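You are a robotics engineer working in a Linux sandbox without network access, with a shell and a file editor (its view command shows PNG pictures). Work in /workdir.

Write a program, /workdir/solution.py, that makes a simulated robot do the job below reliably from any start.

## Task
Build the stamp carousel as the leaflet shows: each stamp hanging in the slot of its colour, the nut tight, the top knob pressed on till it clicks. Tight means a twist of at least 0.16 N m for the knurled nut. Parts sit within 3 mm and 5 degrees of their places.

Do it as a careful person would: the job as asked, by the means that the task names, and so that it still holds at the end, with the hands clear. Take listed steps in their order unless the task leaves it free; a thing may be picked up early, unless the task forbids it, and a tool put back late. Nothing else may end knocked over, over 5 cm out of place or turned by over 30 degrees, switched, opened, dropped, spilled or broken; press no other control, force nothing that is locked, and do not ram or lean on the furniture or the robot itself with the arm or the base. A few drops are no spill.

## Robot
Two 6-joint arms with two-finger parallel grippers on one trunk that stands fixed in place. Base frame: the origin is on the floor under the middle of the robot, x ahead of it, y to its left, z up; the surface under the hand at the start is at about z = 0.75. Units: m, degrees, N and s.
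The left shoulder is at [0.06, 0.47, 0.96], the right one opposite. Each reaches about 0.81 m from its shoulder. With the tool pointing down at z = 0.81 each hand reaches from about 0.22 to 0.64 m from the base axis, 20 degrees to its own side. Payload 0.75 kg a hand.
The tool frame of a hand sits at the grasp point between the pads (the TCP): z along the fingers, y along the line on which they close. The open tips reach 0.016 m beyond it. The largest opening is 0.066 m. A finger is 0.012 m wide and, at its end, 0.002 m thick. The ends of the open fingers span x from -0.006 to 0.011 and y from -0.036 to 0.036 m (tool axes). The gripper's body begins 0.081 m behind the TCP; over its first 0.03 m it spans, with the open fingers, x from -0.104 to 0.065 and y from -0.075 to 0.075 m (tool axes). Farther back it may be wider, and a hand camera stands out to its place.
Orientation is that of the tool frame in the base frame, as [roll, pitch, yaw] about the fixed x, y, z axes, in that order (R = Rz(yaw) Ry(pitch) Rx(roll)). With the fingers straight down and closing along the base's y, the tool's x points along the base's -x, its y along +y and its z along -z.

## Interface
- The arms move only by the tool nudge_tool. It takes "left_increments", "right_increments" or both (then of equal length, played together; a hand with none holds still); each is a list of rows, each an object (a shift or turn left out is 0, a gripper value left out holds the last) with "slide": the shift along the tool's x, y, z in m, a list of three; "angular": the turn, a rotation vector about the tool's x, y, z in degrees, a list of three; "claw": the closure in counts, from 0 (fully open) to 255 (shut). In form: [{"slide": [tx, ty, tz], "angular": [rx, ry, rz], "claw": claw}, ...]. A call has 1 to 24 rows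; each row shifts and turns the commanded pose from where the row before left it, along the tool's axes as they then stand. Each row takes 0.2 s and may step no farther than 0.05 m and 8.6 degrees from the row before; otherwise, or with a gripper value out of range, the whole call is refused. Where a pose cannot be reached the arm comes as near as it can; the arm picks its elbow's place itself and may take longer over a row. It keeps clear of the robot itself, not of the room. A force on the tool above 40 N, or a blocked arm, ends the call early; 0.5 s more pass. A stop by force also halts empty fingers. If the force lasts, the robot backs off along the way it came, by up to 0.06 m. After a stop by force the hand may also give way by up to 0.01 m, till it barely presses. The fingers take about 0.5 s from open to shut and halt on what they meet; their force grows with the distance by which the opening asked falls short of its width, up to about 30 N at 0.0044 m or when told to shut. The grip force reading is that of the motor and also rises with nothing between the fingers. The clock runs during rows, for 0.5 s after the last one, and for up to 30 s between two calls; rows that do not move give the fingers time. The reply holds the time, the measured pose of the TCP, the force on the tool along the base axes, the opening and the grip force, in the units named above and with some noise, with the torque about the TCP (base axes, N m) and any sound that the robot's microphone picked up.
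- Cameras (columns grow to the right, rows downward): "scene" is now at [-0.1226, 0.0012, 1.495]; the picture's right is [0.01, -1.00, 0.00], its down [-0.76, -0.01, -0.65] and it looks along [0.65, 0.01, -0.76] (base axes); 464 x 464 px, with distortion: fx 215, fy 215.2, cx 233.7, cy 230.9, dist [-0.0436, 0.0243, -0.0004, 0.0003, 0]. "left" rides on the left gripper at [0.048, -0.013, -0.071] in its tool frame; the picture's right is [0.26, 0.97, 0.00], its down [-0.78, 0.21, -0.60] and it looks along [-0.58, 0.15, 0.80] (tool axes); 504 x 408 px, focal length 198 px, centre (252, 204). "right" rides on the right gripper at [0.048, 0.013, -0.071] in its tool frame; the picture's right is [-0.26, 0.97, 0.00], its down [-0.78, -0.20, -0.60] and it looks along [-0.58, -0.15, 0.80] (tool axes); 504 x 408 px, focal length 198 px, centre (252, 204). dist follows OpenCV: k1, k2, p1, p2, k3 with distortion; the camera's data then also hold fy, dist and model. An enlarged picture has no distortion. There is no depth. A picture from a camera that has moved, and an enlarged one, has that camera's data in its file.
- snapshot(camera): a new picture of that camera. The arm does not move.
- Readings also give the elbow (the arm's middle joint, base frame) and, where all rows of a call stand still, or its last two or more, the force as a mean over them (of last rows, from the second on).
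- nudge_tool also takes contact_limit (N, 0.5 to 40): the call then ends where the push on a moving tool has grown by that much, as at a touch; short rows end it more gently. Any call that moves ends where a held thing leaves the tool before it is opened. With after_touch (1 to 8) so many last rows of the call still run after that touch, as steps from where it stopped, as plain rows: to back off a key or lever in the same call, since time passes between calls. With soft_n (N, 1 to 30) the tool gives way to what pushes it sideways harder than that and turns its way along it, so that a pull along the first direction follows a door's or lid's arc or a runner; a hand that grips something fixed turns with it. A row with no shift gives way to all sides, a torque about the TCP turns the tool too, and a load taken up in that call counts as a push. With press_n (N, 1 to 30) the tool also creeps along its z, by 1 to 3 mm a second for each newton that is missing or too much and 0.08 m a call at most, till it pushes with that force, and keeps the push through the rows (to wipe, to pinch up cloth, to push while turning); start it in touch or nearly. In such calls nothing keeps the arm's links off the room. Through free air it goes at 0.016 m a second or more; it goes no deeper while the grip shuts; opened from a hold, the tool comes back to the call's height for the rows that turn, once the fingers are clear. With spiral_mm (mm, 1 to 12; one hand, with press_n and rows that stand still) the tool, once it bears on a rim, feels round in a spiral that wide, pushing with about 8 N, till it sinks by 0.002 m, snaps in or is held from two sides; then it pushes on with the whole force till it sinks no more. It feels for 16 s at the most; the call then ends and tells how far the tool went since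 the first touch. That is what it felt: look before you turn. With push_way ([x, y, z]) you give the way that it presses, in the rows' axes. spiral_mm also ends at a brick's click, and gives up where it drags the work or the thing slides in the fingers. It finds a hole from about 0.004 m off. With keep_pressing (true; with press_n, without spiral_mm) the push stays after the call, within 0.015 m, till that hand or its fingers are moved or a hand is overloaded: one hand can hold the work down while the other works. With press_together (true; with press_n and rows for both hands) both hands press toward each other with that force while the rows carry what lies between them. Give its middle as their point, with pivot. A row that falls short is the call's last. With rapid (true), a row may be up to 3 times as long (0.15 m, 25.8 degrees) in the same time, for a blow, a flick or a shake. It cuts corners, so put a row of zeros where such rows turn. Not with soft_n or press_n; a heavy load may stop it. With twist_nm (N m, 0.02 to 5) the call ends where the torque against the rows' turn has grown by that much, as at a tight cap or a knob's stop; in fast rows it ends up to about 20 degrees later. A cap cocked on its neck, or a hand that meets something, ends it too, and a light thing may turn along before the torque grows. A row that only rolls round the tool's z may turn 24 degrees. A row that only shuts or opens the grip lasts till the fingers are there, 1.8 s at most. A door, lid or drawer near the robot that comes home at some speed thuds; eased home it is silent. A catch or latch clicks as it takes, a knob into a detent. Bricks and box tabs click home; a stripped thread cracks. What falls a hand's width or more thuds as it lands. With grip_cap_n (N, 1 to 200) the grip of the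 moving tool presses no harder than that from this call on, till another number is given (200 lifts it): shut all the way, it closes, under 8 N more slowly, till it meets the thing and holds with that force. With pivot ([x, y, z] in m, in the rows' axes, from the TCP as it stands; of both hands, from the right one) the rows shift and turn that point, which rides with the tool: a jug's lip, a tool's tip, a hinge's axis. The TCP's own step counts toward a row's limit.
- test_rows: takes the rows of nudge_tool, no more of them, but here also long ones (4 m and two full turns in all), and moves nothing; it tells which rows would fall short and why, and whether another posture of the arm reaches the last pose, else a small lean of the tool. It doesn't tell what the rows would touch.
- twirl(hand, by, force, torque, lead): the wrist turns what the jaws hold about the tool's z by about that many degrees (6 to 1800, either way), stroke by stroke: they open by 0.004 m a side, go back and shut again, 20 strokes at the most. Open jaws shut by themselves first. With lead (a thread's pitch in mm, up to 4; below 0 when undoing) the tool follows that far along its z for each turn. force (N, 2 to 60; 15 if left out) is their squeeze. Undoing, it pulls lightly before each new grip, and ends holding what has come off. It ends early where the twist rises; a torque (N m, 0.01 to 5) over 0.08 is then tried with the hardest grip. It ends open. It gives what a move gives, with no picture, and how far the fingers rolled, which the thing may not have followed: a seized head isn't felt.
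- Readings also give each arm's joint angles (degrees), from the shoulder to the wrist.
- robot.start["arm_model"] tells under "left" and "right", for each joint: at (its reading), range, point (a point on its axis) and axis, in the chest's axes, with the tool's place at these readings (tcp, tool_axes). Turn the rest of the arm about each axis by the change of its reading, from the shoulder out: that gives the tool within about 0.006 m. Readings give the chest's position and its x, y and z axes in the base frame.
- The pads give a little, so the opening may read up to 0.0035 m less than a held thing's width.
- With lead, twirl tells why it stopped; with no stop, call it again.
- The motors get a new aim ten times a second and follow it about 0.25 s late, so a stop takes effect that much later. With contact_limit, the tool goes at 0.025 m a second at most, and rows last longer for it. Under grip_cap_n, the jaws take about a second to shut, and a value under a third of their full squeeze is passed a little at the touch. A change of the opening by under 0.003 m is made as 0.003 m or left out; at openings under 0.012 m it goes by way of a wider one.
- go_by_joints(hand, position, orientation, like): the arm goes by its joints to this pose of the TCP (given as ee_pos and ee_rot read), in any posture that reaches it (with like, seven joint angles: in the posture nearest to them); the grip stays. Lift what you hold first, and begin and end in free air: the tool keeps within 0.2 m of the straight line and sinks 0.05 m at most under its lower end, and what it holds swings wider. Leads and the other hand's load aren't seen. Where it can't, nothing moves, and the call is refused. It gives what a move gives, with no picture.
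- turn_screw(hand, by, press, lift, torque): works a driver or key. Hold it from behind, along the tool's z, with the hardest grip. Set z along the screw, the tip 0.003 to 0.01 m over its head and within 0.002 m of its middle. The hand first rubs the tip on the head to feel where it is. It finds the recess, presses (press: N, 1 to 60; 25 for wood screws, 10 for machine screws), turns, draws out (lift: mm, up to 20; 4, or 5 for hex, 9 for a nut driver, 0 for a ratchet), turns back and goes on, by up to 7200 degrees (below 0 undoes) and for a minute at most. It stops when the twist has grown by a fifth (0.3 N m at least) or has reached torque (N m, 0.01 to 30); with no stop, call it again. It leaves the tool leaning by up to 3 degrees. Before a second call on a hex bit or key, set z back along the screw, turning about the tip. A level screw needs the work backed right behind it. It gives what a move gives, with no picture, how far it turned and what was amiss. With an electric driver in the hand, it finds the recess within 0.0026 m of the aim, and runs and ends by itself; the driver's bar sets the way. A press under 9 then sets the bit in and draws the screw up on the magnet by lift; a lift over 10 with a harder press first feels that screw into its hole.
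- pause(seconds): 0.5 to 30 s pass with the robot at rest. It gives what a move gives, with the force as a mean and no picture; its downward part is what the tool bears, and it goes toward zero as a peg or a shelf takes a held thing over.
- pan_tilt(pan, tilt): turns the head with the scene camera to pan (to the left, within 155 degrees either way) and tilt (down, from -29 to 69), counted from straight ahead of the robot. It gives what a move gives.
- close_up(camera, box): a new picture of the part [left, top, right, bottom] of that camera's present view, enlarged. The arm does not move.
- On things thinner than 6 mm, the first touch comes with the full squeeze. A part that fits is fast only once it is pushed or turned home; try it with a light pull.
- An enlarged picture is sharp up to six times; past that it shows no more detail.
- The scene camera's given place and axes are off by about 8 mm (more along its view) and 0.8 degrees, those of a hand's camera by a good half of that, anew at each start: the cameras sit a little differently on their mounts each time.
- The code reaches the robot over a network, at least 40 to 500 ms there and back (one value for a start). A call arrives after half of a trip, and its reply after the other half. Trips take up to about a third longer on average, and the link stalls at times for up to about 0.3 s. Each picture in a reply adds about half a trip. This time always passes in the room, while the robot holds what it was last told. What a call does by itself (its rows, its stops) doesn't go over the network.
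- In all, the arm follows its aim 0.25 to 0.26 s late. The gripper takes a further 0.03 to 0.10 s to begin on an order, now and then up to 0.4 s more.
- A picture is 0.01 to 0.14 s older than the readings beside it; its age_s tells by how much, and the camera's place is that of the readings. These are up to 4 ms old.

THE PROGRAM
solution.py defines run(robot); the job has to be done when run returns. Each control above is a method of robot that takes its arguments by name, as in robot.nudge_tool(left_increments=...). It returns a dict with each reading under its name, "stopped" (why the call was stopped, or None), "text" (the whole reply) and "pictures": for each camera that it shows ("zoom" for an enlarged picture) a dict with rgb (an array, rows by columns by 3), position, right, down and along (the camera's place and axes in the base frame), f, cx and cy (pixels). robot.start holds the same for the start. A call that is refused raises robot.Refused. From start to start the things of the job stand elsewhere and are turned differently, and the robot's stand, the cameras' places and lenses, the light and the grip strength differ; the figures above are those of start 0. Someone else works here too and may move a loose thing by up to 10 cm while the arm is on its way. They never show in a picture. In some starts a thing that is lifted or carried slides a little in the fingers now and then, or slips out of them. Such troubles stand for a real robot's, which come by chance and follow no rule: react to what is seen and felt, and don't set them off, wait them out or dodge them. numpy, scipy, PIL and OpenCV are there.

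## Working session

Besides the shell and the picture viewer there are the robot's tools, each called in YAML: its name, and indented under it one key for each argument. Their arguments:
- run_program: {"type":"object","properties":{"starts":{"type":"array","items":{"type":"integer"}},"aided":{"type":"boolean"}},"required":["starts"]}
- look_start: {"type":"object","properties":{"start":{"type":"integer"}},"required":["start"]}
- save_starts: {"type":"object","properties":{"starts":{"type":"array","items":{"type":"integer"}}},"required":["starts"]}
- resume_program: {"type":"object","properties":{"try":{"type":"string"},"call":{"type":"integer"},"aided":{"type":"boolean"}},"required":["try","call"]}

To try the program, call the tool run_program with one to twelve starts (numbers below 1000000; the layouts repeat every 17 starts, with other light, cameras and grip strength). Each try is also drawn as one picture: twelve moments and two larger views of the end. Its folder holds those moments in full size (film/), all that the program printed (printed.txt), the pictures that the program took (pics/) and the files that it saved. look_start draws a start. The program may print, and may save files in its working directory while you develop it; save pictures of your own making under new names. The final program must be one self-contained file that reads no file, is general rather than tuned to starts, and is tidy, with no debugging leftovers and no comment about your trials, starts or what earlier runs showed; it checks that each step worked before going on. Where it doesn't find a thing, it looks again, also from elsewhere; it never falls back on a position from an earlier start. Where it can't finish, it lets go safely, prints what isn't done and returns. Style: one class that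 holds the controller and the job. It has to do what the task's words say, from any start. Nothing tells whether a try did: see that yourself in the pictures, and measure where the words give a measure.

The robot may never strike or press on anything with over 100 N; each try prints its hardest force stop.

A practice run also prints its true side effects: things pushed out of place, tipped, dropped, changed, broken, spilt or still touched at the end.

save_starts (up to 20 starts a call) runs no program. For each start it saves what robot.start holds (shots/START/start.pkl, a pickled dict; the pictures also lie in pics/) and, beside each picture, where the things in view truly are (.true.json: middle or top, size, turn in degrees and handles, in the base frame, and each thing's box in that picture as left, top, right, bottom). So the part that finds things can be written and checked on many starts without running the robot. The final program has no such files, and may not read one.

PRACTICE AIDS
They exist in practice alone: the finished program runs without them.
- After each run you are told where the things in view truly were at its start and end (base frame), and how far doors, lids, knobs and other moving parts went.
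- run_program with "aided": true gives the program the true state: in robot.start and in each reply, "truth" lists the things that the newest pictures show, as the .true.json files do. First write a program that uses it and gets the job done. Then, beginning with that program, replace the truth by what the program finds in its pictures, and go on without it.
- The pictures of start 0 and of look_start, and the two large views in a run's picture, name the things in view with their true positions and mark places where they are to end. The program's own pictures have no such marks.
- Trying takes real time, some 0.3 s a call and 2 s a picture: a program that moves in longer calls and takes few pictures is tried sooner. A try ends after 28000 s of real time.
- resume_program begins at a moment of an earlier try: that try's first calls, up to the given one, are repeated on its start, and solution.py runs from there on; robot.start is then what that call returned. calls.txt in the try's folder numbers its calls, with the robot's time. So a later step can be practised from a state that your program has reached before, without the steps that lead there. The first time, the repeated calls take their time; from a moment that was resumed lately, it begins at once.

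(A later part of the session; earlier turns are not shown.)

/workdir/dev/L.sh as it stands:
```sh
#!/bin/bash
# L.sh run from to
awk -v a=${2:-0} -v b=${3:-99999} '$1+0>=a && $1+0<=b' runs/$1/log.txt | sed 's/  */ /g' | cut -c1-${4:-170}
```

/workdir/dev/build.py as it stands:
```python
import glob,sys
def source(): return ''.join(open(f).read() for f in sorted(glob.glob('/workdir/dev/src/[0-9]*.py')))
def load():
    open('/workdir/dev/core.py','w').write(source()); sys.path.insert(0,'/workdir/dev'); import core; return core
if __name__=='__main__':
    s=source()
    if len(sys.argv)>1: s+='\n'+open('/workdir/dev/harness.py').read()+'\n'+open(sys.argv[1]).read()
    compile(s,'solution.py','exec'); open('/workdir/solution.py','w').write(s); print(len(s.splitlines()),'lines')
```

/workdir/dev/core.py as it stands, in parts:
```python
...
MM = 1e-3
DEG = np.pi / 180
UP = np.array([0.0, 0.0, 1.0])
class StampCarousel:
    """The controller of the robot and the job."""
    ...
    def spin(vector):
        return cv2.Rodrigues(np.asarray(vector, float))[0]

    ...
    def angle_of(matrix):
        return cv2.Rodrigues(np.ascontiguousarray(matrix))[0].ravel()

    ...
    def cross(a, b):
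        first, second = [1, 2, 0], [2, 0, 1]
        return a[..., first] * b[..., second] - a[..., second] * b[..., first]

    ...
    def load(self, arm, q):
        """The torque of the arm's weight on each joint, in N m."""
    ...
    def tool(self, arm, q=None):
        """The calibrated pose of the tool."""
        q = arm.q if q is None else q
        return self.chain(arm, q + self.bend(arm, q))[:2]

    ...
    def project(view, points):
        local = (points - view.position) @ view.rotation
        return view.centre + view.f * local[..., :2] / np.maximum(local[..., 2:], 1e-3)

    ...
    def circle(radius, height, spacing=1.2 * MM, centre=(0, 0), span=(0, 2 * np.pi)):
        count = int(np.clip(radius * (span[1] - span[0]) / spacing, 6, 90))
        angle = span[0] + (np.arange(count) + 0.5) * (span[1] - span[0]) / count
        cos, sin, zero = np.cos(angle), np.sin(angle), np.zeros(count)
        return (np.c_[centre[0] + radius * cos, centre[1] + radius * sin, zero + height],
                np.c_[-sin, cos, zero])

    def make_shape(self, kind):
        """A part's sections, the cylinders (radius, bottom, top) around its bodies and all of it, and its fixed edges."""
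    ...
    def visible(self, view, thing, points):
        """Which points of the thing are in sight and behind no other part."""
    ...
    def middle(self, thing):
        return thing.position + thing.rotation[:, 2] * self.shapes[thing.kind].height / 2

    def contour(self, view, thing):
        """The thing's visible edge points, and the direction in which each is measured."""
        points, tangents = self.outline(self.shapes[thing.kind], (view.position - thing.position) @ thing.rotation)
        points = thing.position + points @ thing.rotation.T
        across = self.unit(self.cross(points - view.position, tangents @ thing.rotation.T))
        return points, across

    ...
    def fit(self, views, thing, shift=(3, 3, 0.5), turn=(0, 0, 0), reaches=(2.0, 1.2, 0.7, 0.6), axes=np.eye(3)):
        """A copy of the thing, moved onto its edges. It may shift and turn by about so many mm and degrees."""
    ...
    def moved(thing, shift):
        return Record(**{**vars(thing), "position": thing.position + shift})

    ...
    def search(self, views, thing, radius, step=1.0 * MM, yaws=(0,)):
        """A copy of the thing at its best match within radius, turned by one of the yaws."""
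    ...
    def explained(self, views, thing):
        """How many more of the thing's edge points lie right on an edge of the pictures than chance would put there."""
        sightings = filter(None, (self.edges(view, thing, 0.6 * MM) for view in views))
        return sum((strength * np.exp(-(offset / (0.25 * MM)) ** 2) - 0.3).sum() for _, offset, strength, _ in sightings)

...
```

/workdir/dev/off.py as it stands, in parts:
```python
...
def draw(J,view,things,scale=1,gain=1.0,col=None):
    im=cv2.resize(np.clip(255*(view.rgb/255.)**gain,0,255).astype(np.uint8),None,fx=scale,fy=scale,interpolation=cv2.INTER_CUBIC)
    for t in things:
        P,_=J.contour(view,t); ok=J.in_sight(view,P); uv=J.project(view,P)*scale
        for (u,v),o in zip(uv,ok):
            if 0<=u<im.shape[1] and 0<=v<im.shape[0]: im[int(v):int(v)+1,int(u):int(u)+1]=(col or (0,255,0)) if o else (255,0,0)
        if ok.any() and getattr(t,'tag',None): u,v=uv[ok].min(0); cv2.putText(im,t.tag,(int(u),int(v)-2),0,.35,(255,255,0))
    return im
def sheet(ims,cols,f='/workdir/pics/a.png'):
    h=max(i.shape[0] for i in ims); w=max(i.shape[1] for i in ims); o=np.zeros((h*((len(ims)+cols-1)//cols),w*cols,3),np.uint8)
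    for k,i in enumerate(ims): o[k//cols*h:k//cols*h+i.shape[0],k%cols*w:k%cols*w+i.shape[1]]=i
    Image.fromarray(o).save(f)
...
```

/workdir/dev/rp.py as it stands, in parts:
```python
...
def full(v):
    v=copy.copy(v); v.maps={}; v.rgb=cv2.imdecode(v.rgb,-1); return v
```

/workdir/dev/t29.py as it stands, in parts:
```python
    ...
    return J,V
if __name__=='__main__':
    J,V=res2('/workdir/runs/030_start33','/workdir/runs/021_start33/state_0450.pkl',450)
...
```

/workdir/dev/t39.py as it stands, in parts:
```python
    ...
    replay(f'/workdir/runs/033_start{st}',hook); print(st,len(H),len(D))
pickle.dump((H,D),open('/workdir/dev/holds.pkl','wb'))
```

```bash
cd /workdir/dev; cat > t40.py <<'E'
from off import *
from rp import full
H,D=pickle.load(open('holds.pkl','rb'))
J=StampCarousel.__new__(StampCarousel); J.head=None; J.things={}; J.studied=[]; J.shapes={k:J.make_shape(k) for k in J.PARTS}
def trials(view,held,opts,reaches=(3,2,1.2,.7,.5,.5)):
    s=J; thing=held.thing; position,rotation=view.tool
    level = rotation @ np.array([s.cross(np.eye(3)[1], held.up), [0, 1, 0], held.up]).T
    T=[]
    for drop,lean in opts:
        guess, top = s.moved(thing, -UP * drop * MM), 2 * (s.middle(thing) - thing.position)
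        swing = s.spin(level[:, 1] * lean * DEG)
        guess.position, guess.rotation = guess.position + top - swing @ top, swing @ guess.rotation
        guess = s.search([view], guess, 3 * MM if T else MM)
        T.append(s.fit([view], guess, (3, 2, 3), (1, 4, 3 * (thing.kind in s.DISCS)),reaches, level))
    return T
if __name__=='__main__':
  ims=[]
  for st,n,held,view,after in H:
    if after.thing.quality>.62 and (st,n)!=(1,218): continue
    view=full(view); R=view.tool[1]
    opts=((0, 0), (3, 0), (6, 0), (10, 0), (0, 10), (0, -10), (5, 10), (5, -10))
    T=trials(view,held,opts); T2=trials(view,held,((0,0),(0,5),(0,-5),(3,0),(-3,0)),(1.5,1,.7,.5,.5))
    def d(t): return '%.2f/%3.0f %s %4.1f'%(t.quality,J.explained([view],t),np.round((t.position-held.thing.position)@R/MM,1),np.degrees(J.angle_of(R.T@t.rotation@held.thing.rotation.T@R))[1])
    b=max(T+T2,key=lambda t:J.explained([view],t)); c=max(T,key=lambda t:t.quality+.04*(t is T[0]))
    print(st,n,held.thing.name,'| first',d(T[0]),'| old',d(c),'| expl',d(b),[t is b for t in T+T2].index(True))
    if (st,n) in((1,218),(3,598),(7,373),(3,945)): ims+=[draw(J,view,[t]) for t in(held.thing,c,b)]
  sheet(ims,3)
E
OMP_NUM_THREADS=1 python3 t40.py
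```

```text
1 218 blue | first 0.12/ 12 [ 0.2  0.3 -0.1]  0.5 | old 0.36/ 22 [ 6.4 -0.5 -1.4]  9.3 | expl 0.36/ 22 [ 6.4 -0.5 -1.4]  9.3 4
2 380 long sleeve | first 0.57/ 15 [ 0.2 -1.  -0.2] -0.8 | old 0.57/ 15 [ 0.2 -1.  -0.2] -0.8 | expl 0.44/ 28 [ 0.1 -0.4  0.4] -0.6 8
2 383 long sleeve | first 0.63/ 32 [-0.2  0.8 -0.6]  0.7 | old 0.63/ 32 [-0.2  0.8 -0.6]  0.7 | expl 0.63/ 32 [-0.2  0.8 -0.6]  0.7 0
```

View /workdir/pics/a.png

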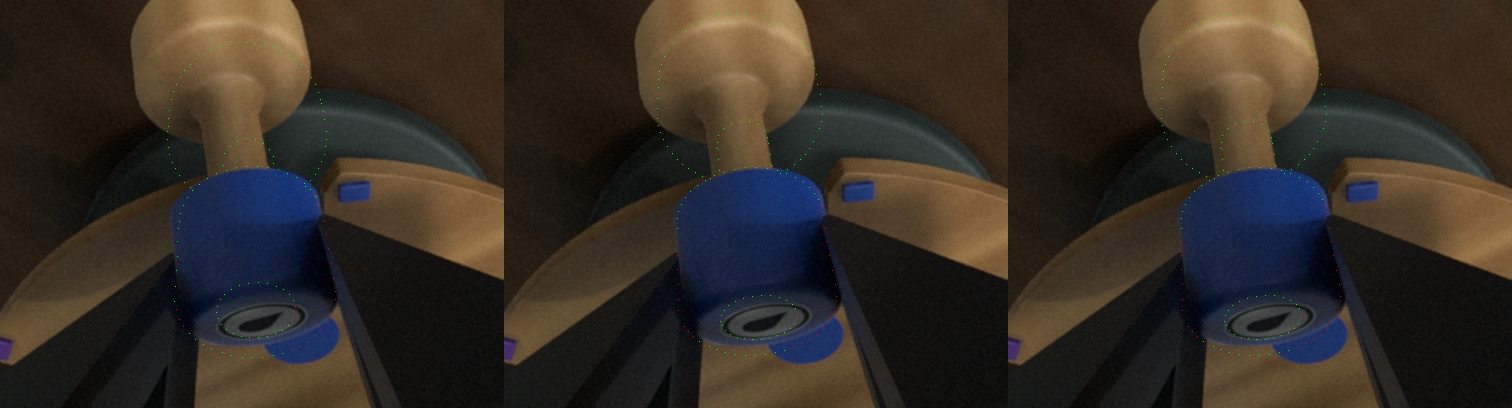

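```bash
cd /workdir/dev; cat > t41.py <<'E'
from t40 import *
ims=[]
for st,n,held,view,after in H:
    view=full(view); R=view.tool[1]
    if trials(view,held,((0,0),))[0].quality>.62: continue
    opts=((0, 0), (3, 0), (6, 0), (10, 0), (0, 10), (0, -10), (5, 10), (5, -10))
    o2=[(d,l) for d in(0,3,6,10) for l in(0,6,-6,12,-12,18,-18,24,-24)]
    T=trials(view,held,opts); T2=trials(view,held,o2,(2,1.2,.7,.5,.5))
    def d(t): return '%.2f/%3.0f %s %4.1f'%(t.quality,J.explained([view],t),np.round((t.position-held.thing.position)@R/MM,1),np.degrees(J.angle_of(R.T@t.rotation@held.thing.rotation.T@R))[1])
    b=max(T2,key=lambda t:J.explained([view],t)); c=max(T,key=lambda t:t.quality+.04*(t is T[0])); e=max(T2,key=lambda t:t.quality)
    print(st,n,held.thing.name,'| first',d(T[0]),'| old',d(c),'| expl',d(b),o2[[t is b for t in T2].index(True)],'| q',d(e))
    if (st,n) in((3,1380),(3,598),(7,373),(3,945)): ims+=[draw(J,view,[t]) for t in(c,b,e)]
sheet(ims,3)
E
OMP_NUM_THREADS=1 python3 t41.py | sed 's/  */ /g'
```

```text
1 218 blue | first 0.12/ 12 [ 0.2 0.3 -0.1] 0.5 | old 0.36/ 22 [ 6.4 -0.5 -1.4] 9.3 | expl 0.75/ 61 [15.5 -0.4 -6.1] 22.3 (3, 24) | q 0.75/ 60 [15.6 -0.4 -6.3] 22.3
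1 222 blue | first 0.43/ 20 [-0.9 -0.3 1.4] 0.5 | old 0.74/ 64 [ 8.4 -0.1 -4.5] 12.9 | expl 0.74/ 64 [ 8.5 -0. -4.6] 12.9 (0, 12) | q 0.74/ 64 [ 8.5 -0. -4.6] 12.9
2 380 long sleeve | first 0.57/ 15 [ 0.2 -1. -0.2] -0.8 | old 0.57/ 15 [ 0.2 -1. -0.2] -0.8 | expl 0.42/ 20 [-0.8 -0.8 1.5] -0.8 (3, 0) | q 0.60/ 4 [-3.3 -2.1 11. ] -5.9
3 504 long sleeve | first 0.47/ 23 [-0.4 0.8 0.2] -0.1 | old 0.56/ 14 [-4.5 -1.4 9.6] 1.2 | expl 0.48/ 23 [-0.4 0.8 0.2] -0.1 (0, 0) | q 0.56/ 11 [-14.5 -0.6 5.5] -12.4
3 598 gray | first 0.44/ 35 [-3.9 0.6 0.5] -3.9 | old 0.44/ 35 [-3.9 0.6 0.5] -3.9 | expl 0.26/ 29 [-5.8 0.2 3.7] -11.6 (3, -12) | q 0.52/ 29 [-8.6 0.5 0.8] -5.4
3 604 gray | first 0.52/ 37 [ 0.2 0.1 -0.4] 1.7 | old 0.52/ 37 [ 0.2 0.1 -0.4] 1.7 | expl 0.77/ 75 [ 0.9 -0.3 -2.9] 3.8 (0, 6) | q 0.77/ 75 [ 0.9 -0.3 -2.9] 3.8
3 918 washer | first 0.54/ 42 [-0.2 0.7 -0.4] 0.0 | old 0.61/ 28 [ 0.3 0.8 -0.8] 6.9 | expl 0.54/ 42 [-0.2 0.7 -0.3] 0.0 (0, 0) | q 0.59/ 33 [ 0. 0.7 -0.4] 4.3
3 945 washer | first 0.46/ 34 [ 0.4 -0.2 0.2] -0.3 | old 0.54/ 28 [-1.9 0.2 4.1] -2.1 | expl 0.42/ 50 [-0.7 0. 1.8] -4.7 (3, -6) | q 0.51/ 38 [-2.1 0.2 4. ] -3.1
3 1376 knob | first 0.62/ 44 [ 0.1 -0.2 0.2] 0.5 | old 0.62/ 44 [ 0.1 -0.2 0.2] 0.5 | expl 0.63/ 44 [-0. -0.2 0.4] 0.3 (3, 0) | q 0.63/ 44 [-0. -0.2 0.4] 0.3
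3 1380 knob | first 0.54/ 41 [ 0.3 -0.2 0.3] 0.0 | old 0.54/ 41 [ 0.3 -0.2 0.3] 0.0 | expl 0.54/ 41 [ 0.3 -0.2 0.3] 0.0 (0, 0) | q 0.54/ 39 [ 0.1 -0.3 0.6] -0.0
3 1389 knob | first 0.55/ 42 [ 0.4 -0.2 0.1] -0.2 | old 0.55/ 42 [ 0.4 -0.2 0.1] -0.2 | expl 0.55/ 42 [ 0.4 -0.2 0.1] -0.2 (0, 0) | q 0.56/ 41 [ 0.3 -0.2 0.3] -0.2
6 119 short sleeve | first 0.56/ 22 [-0.4 -0.1 0.6] 1.0 | old 0.65/ 23 [-0.5 -0.1 0.8] -0.1 | expl 0.64/ 29 [-0.2 0. -0.5] -0.4 (0, 0) | q 0.81/ 9 [-18.2 -1.3 3.2] -23.9
6 330 yellow | first 0.46/ 28 [ 0.6 -2.1 -0.8] -0.3 | old 0.60/ 41 [ 4. -1.5 -3.2] 8.8 | expl 0.85/ 69 [ 1.3 -1.7 -2.8] 4.4 (0, 6) | q 0.85/ 69 [ 1.3 -1.7 -2.8] 4.4
6 580 orange | first 0.57/ 39 [ 1. -0. 0.6] 0.1 | old 0.57/ 39 [ 1. -0. 0.6] 0.1 | expl 0.56/ 39 [ 1. -0. 0.5] 0.1 (0, 0) | q 0.65/ 31 [3.4 0.1 0.6] 4.0
7 125 short sleeve | first 0.50/ 24 [-0.6 0.1 0.2] 0.3 | old 0.58/ 25 [-1.3 -0.4 2.7] 1.9 | expl 0.50/ 23 [-0.5 0.1 0.2] 0.3 (0, 0) | q 0.55/ 17 [-3.9 -0. 1.4] -4.2
7 140 short sleeve | first 0.54/ 16 [-0.7 0. 0.2] 0.1 | old 0.54/ 16 [-0.7 0. 0.2] 0.1 | expl 0.54/ 16 [-0.7 0. 0.2] 0.1 (0, 0) | q 0.63/ 4 [-19.6 1.5 6.2] -22.7
7 373 long sleeve | first 0.49/ 21 [-0.7 0. 1.1] 1.4 | old 0.49/ 21 [-0.7 0. 1.1] 1.4 | expl 0.49/ 21 [-0.7 0. 1.1] 1.5 (0, 0) | q 0.53/ 16 [-9.6 -0.9 4.8] -6.6
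7 388 long sleeve | first 0.56/ 16 [0.1 0.2 0.6] 1.1 | old 0.56/ 16 [0.1 0.2 0.6] 1.1 | expl 0.48/ 12 [-0.4 -0. 0.5] 0.5 (0, 0) | q 0.72/ 3 [-23.2 0.9 1.4] -23.7
7 496 brown | first 0.57/ 46 [-0.3 0.2 0.5] 0.1 | old 0.57/ 46 [-0.3 0.2 0.5] 0.1 | expl 0.57/ 46 [-0.3 0.2 0.5] 0.1 (0, 0) | q 0.58/ 16 [-7.3 -0.2 -0.5] -10.6
7 615 black | first 0.59/ 52 [0.9 0.3 0.2] -0.2 | old 0.59/ 52 [0.9 0.3 0.2] -0.2 | expl 0.59/ 53 [0.9 0.3 0.2] -0.2 (0, 0) | q 0.62/ 51 [0.9 0.4 0.6] 0.0
7 619 black | first 0.57/ 50 [0.2 0.4 0.4] 0.2 | old 0.57/ 50 [0.2 0.4 0.4] 0.2 | expl 0.58/ 50 [0.2 0.5 0.8] 0.3 (3, 0) | q 0.58/ 50 [0.2 0.5 0.8] 0.3
11 356 yellow | first 0.42/ 16 [-1.5 0.2 0.8] -0.8 | old 0.66/ 21 [-2.2 -2.7 2.9] -0.3 | expl 0.54/ 25 [ 2.5 -2.7 0.2] 5.8 (0, 6) | q 0.72/ 24 [-5. -2.8 0.8] -5.7
11 391 yellow | first 0.49/ 16 [-0.1 0.2 0. ] 0.1 | old 0.62/ 26 [-1.4 -2.7 2.5] -0.9 | expl 0.65/ 30 [-1.2 -2.5 1.6] -1.0 (3, 0) | q 0.67/ 24 [-3.9 -2.7 1.2] -5.5
11 409 yellow | first 0.54/ 21 [-0.6 -0.2 0.4] -0.7 | old 0.63/ 28 [-0.7 -2.7 2.4] -0.7 | expl 0.61/ 29 [-0.6 -2.8 2.4] -0.7 (3, 0) | q 0.71/ 25 [-3.8 -2.6 1.9] -5.9
```

View /workdir/pics/a.png

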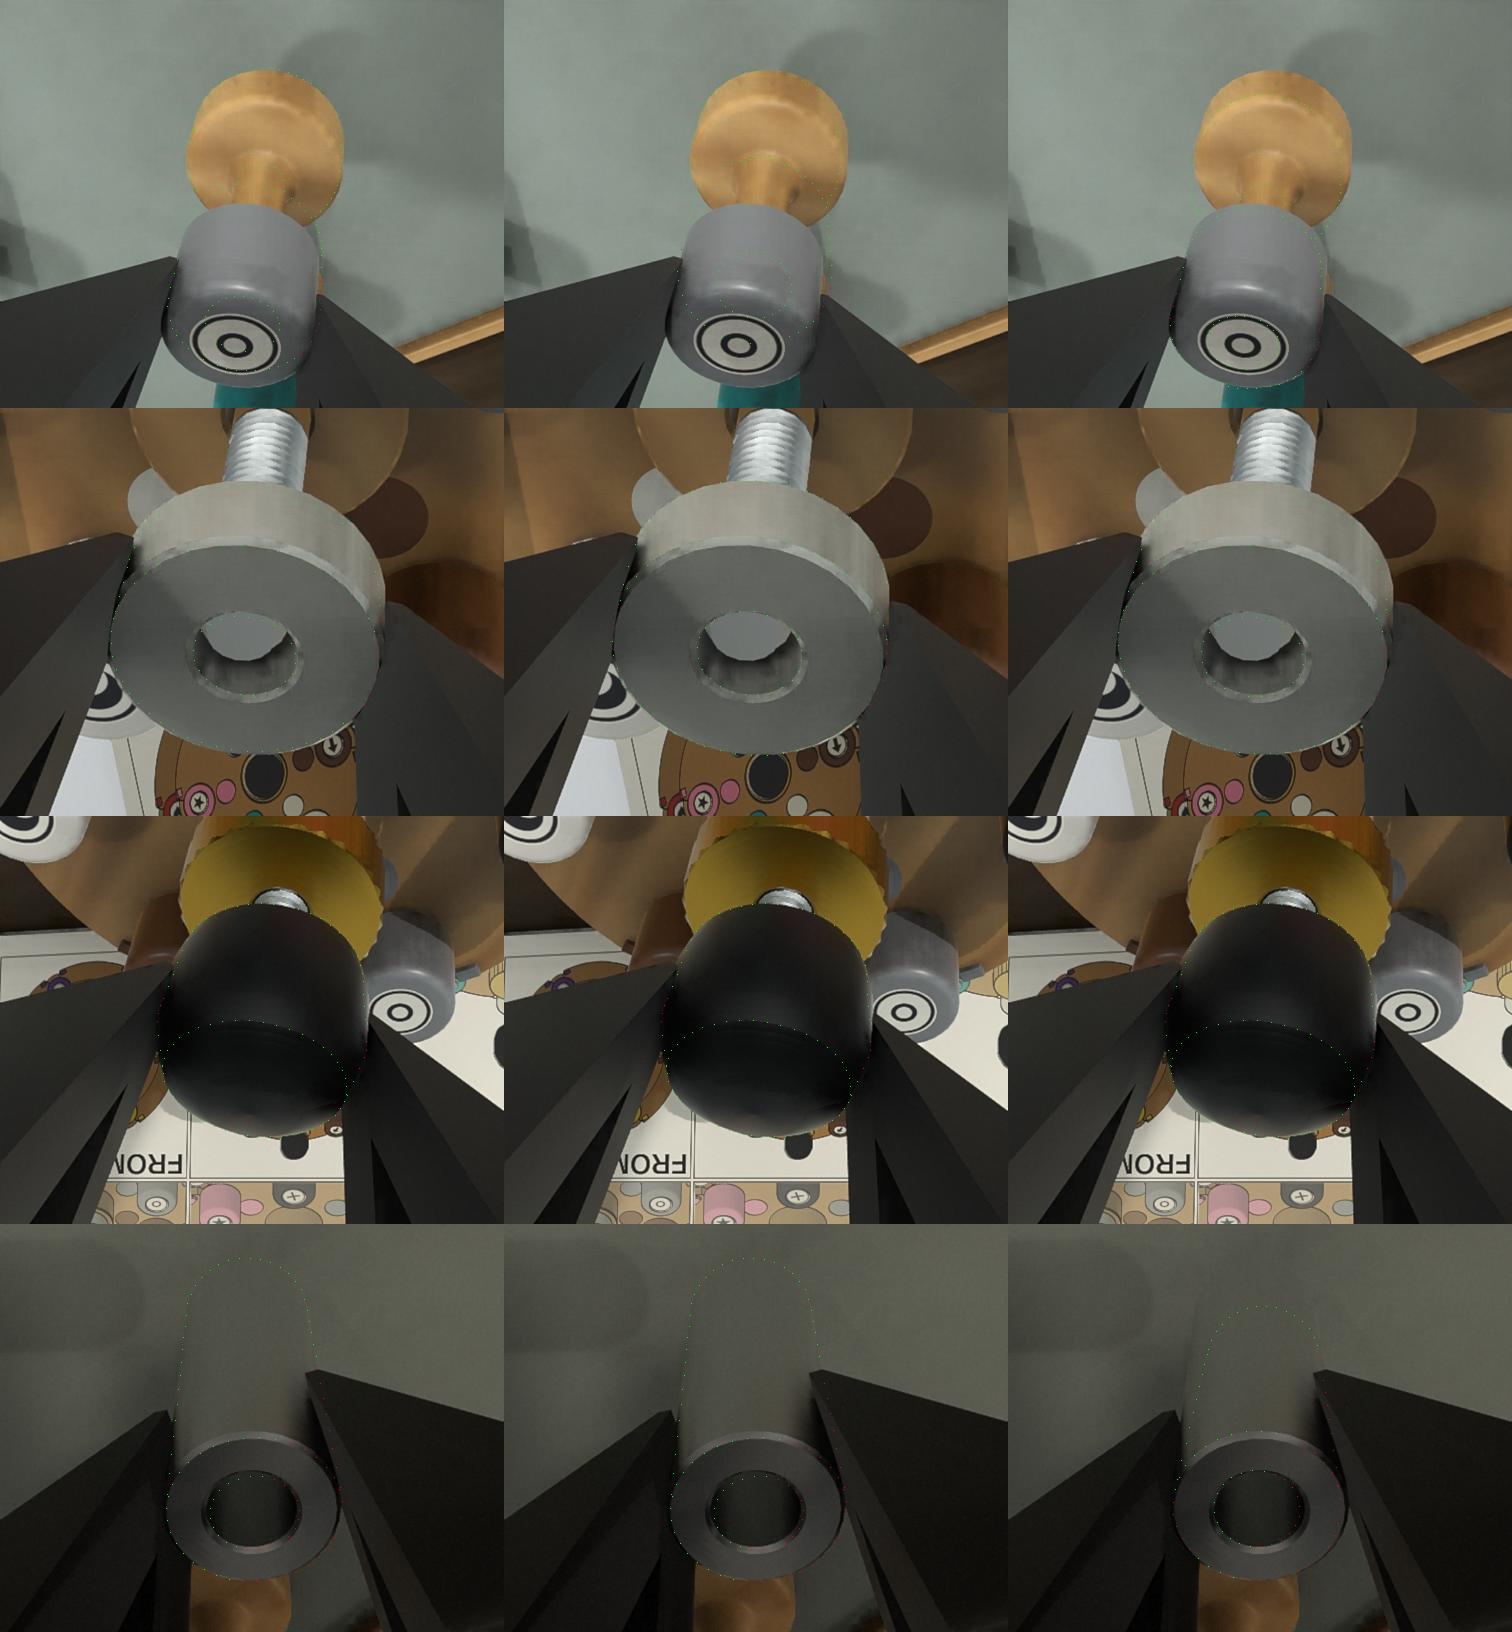

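```bash
cd /workdir/dev; cat > t42.py <<'E'
from t40 import *
ims=[]
def big(view,t):
    im=view.rgb.copy(); P,_=J.contour(view,t); ok=J.visible(view,t,P)
    for (u,v),o in zip(J.project(view,P),ok): cv2.circle(im,(int(u),int(v)),1,(0,255,0) if o else (255,0,0),-1)
    return im
for st,n,held,view,after in H:
    if (st,n) in((3,598),(11,356),(11,391)):
        view=full(view); R=view.tool[1]
        o2=[(d,l) for d in(-3,0,3,6) for l in(0,6,-6)]
        T2=trials(view,held,o2,(2,1.2,.7,.5,.5)); b=max(T2,key=lambda t:J.explained([view],t))
        print(st,n,held.point/MM,b.quality,J.explained([view],b),(b.position-held.thing.position)@R/MM)
        ims+=[big(view,t) for t in(held.thing,b)]
sheet(ims,2)
E
OMP_NUM_THREADS=1 python3 t42.py; cd ..;  dev/L.sh 033_start11 345 362 190 | grep -v "stops so"
```

```text
3 598 [19.33 -0.   59.73] 0.7723255157470703 79.44674576861178 [-3.05  0.63 -2.55]
11 356 [15.11 -0.   57.39] 0.6584236025810242 30.32191189778657 [-1.32 -2.58  0.91]
11 391 [11.7  -0.   55.16] 0.6529121994972229 30.005786151058707 [-1.16 -2.55  1.57]
345 confirm large disc q0.83 [ 0.3 -0.3 0.3] [-3.7 0.2] yaw -0.2
345 slots right 13 [1, 2, 3, 4, 5] [('red', -89, 0.94, 0.7), ('orange', -30, 0.95, 2.6), ('yellow', 29, 0.97, 2.8), ('purple', -149, 0.88, 4.3)]
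345 PICK right yellow 13 [396.1 56.8 777.2]
348 confirm yellow q0.96 [0.1 0. 0. ] [-3.7 0.2] yaw 0.0
348 colour yellow 0.19 [('yellow', (0.19)), ('orange', (0.48))]
350 settle [ 0.3 -0.1 3.6] -> [0. 0.1 2.3] 1
351 move [396.2 56.8 777.2] [1.4 1.3 2.4] F [5.2 7.5 4.3]
353 settle [1.4 1.3 2.4] -> [-0.2 -0.8 -1.5] 2
355 move [396. 56.9 780.2] [-1.5 -0.2 -3.7] F [-5.5 -9.2 -6.4]
356 hold right yellow q0.66 w20.5 [12.6 -2.4 60.7] d [-2.5 -2.4 3.3] [-0.2 -0.3 0. ]
356 >swing right large disc 2 0.22870026790358366
357 move [393.3 57.9 782.5] [-0.8 -0.5 -0.5] F [-5.1 -8.2 1.6]
359 move [393.6 57.6 776.1] [0.2 0.3 0.9] F [-3.1 -5.2 3.2]
362 move [392.3 55.7 800.8] [0.3 0.7 1.2] F [-1.3 -2.1 -7.4]
362 SAVE before hang large disc t=767 cpu=132
```

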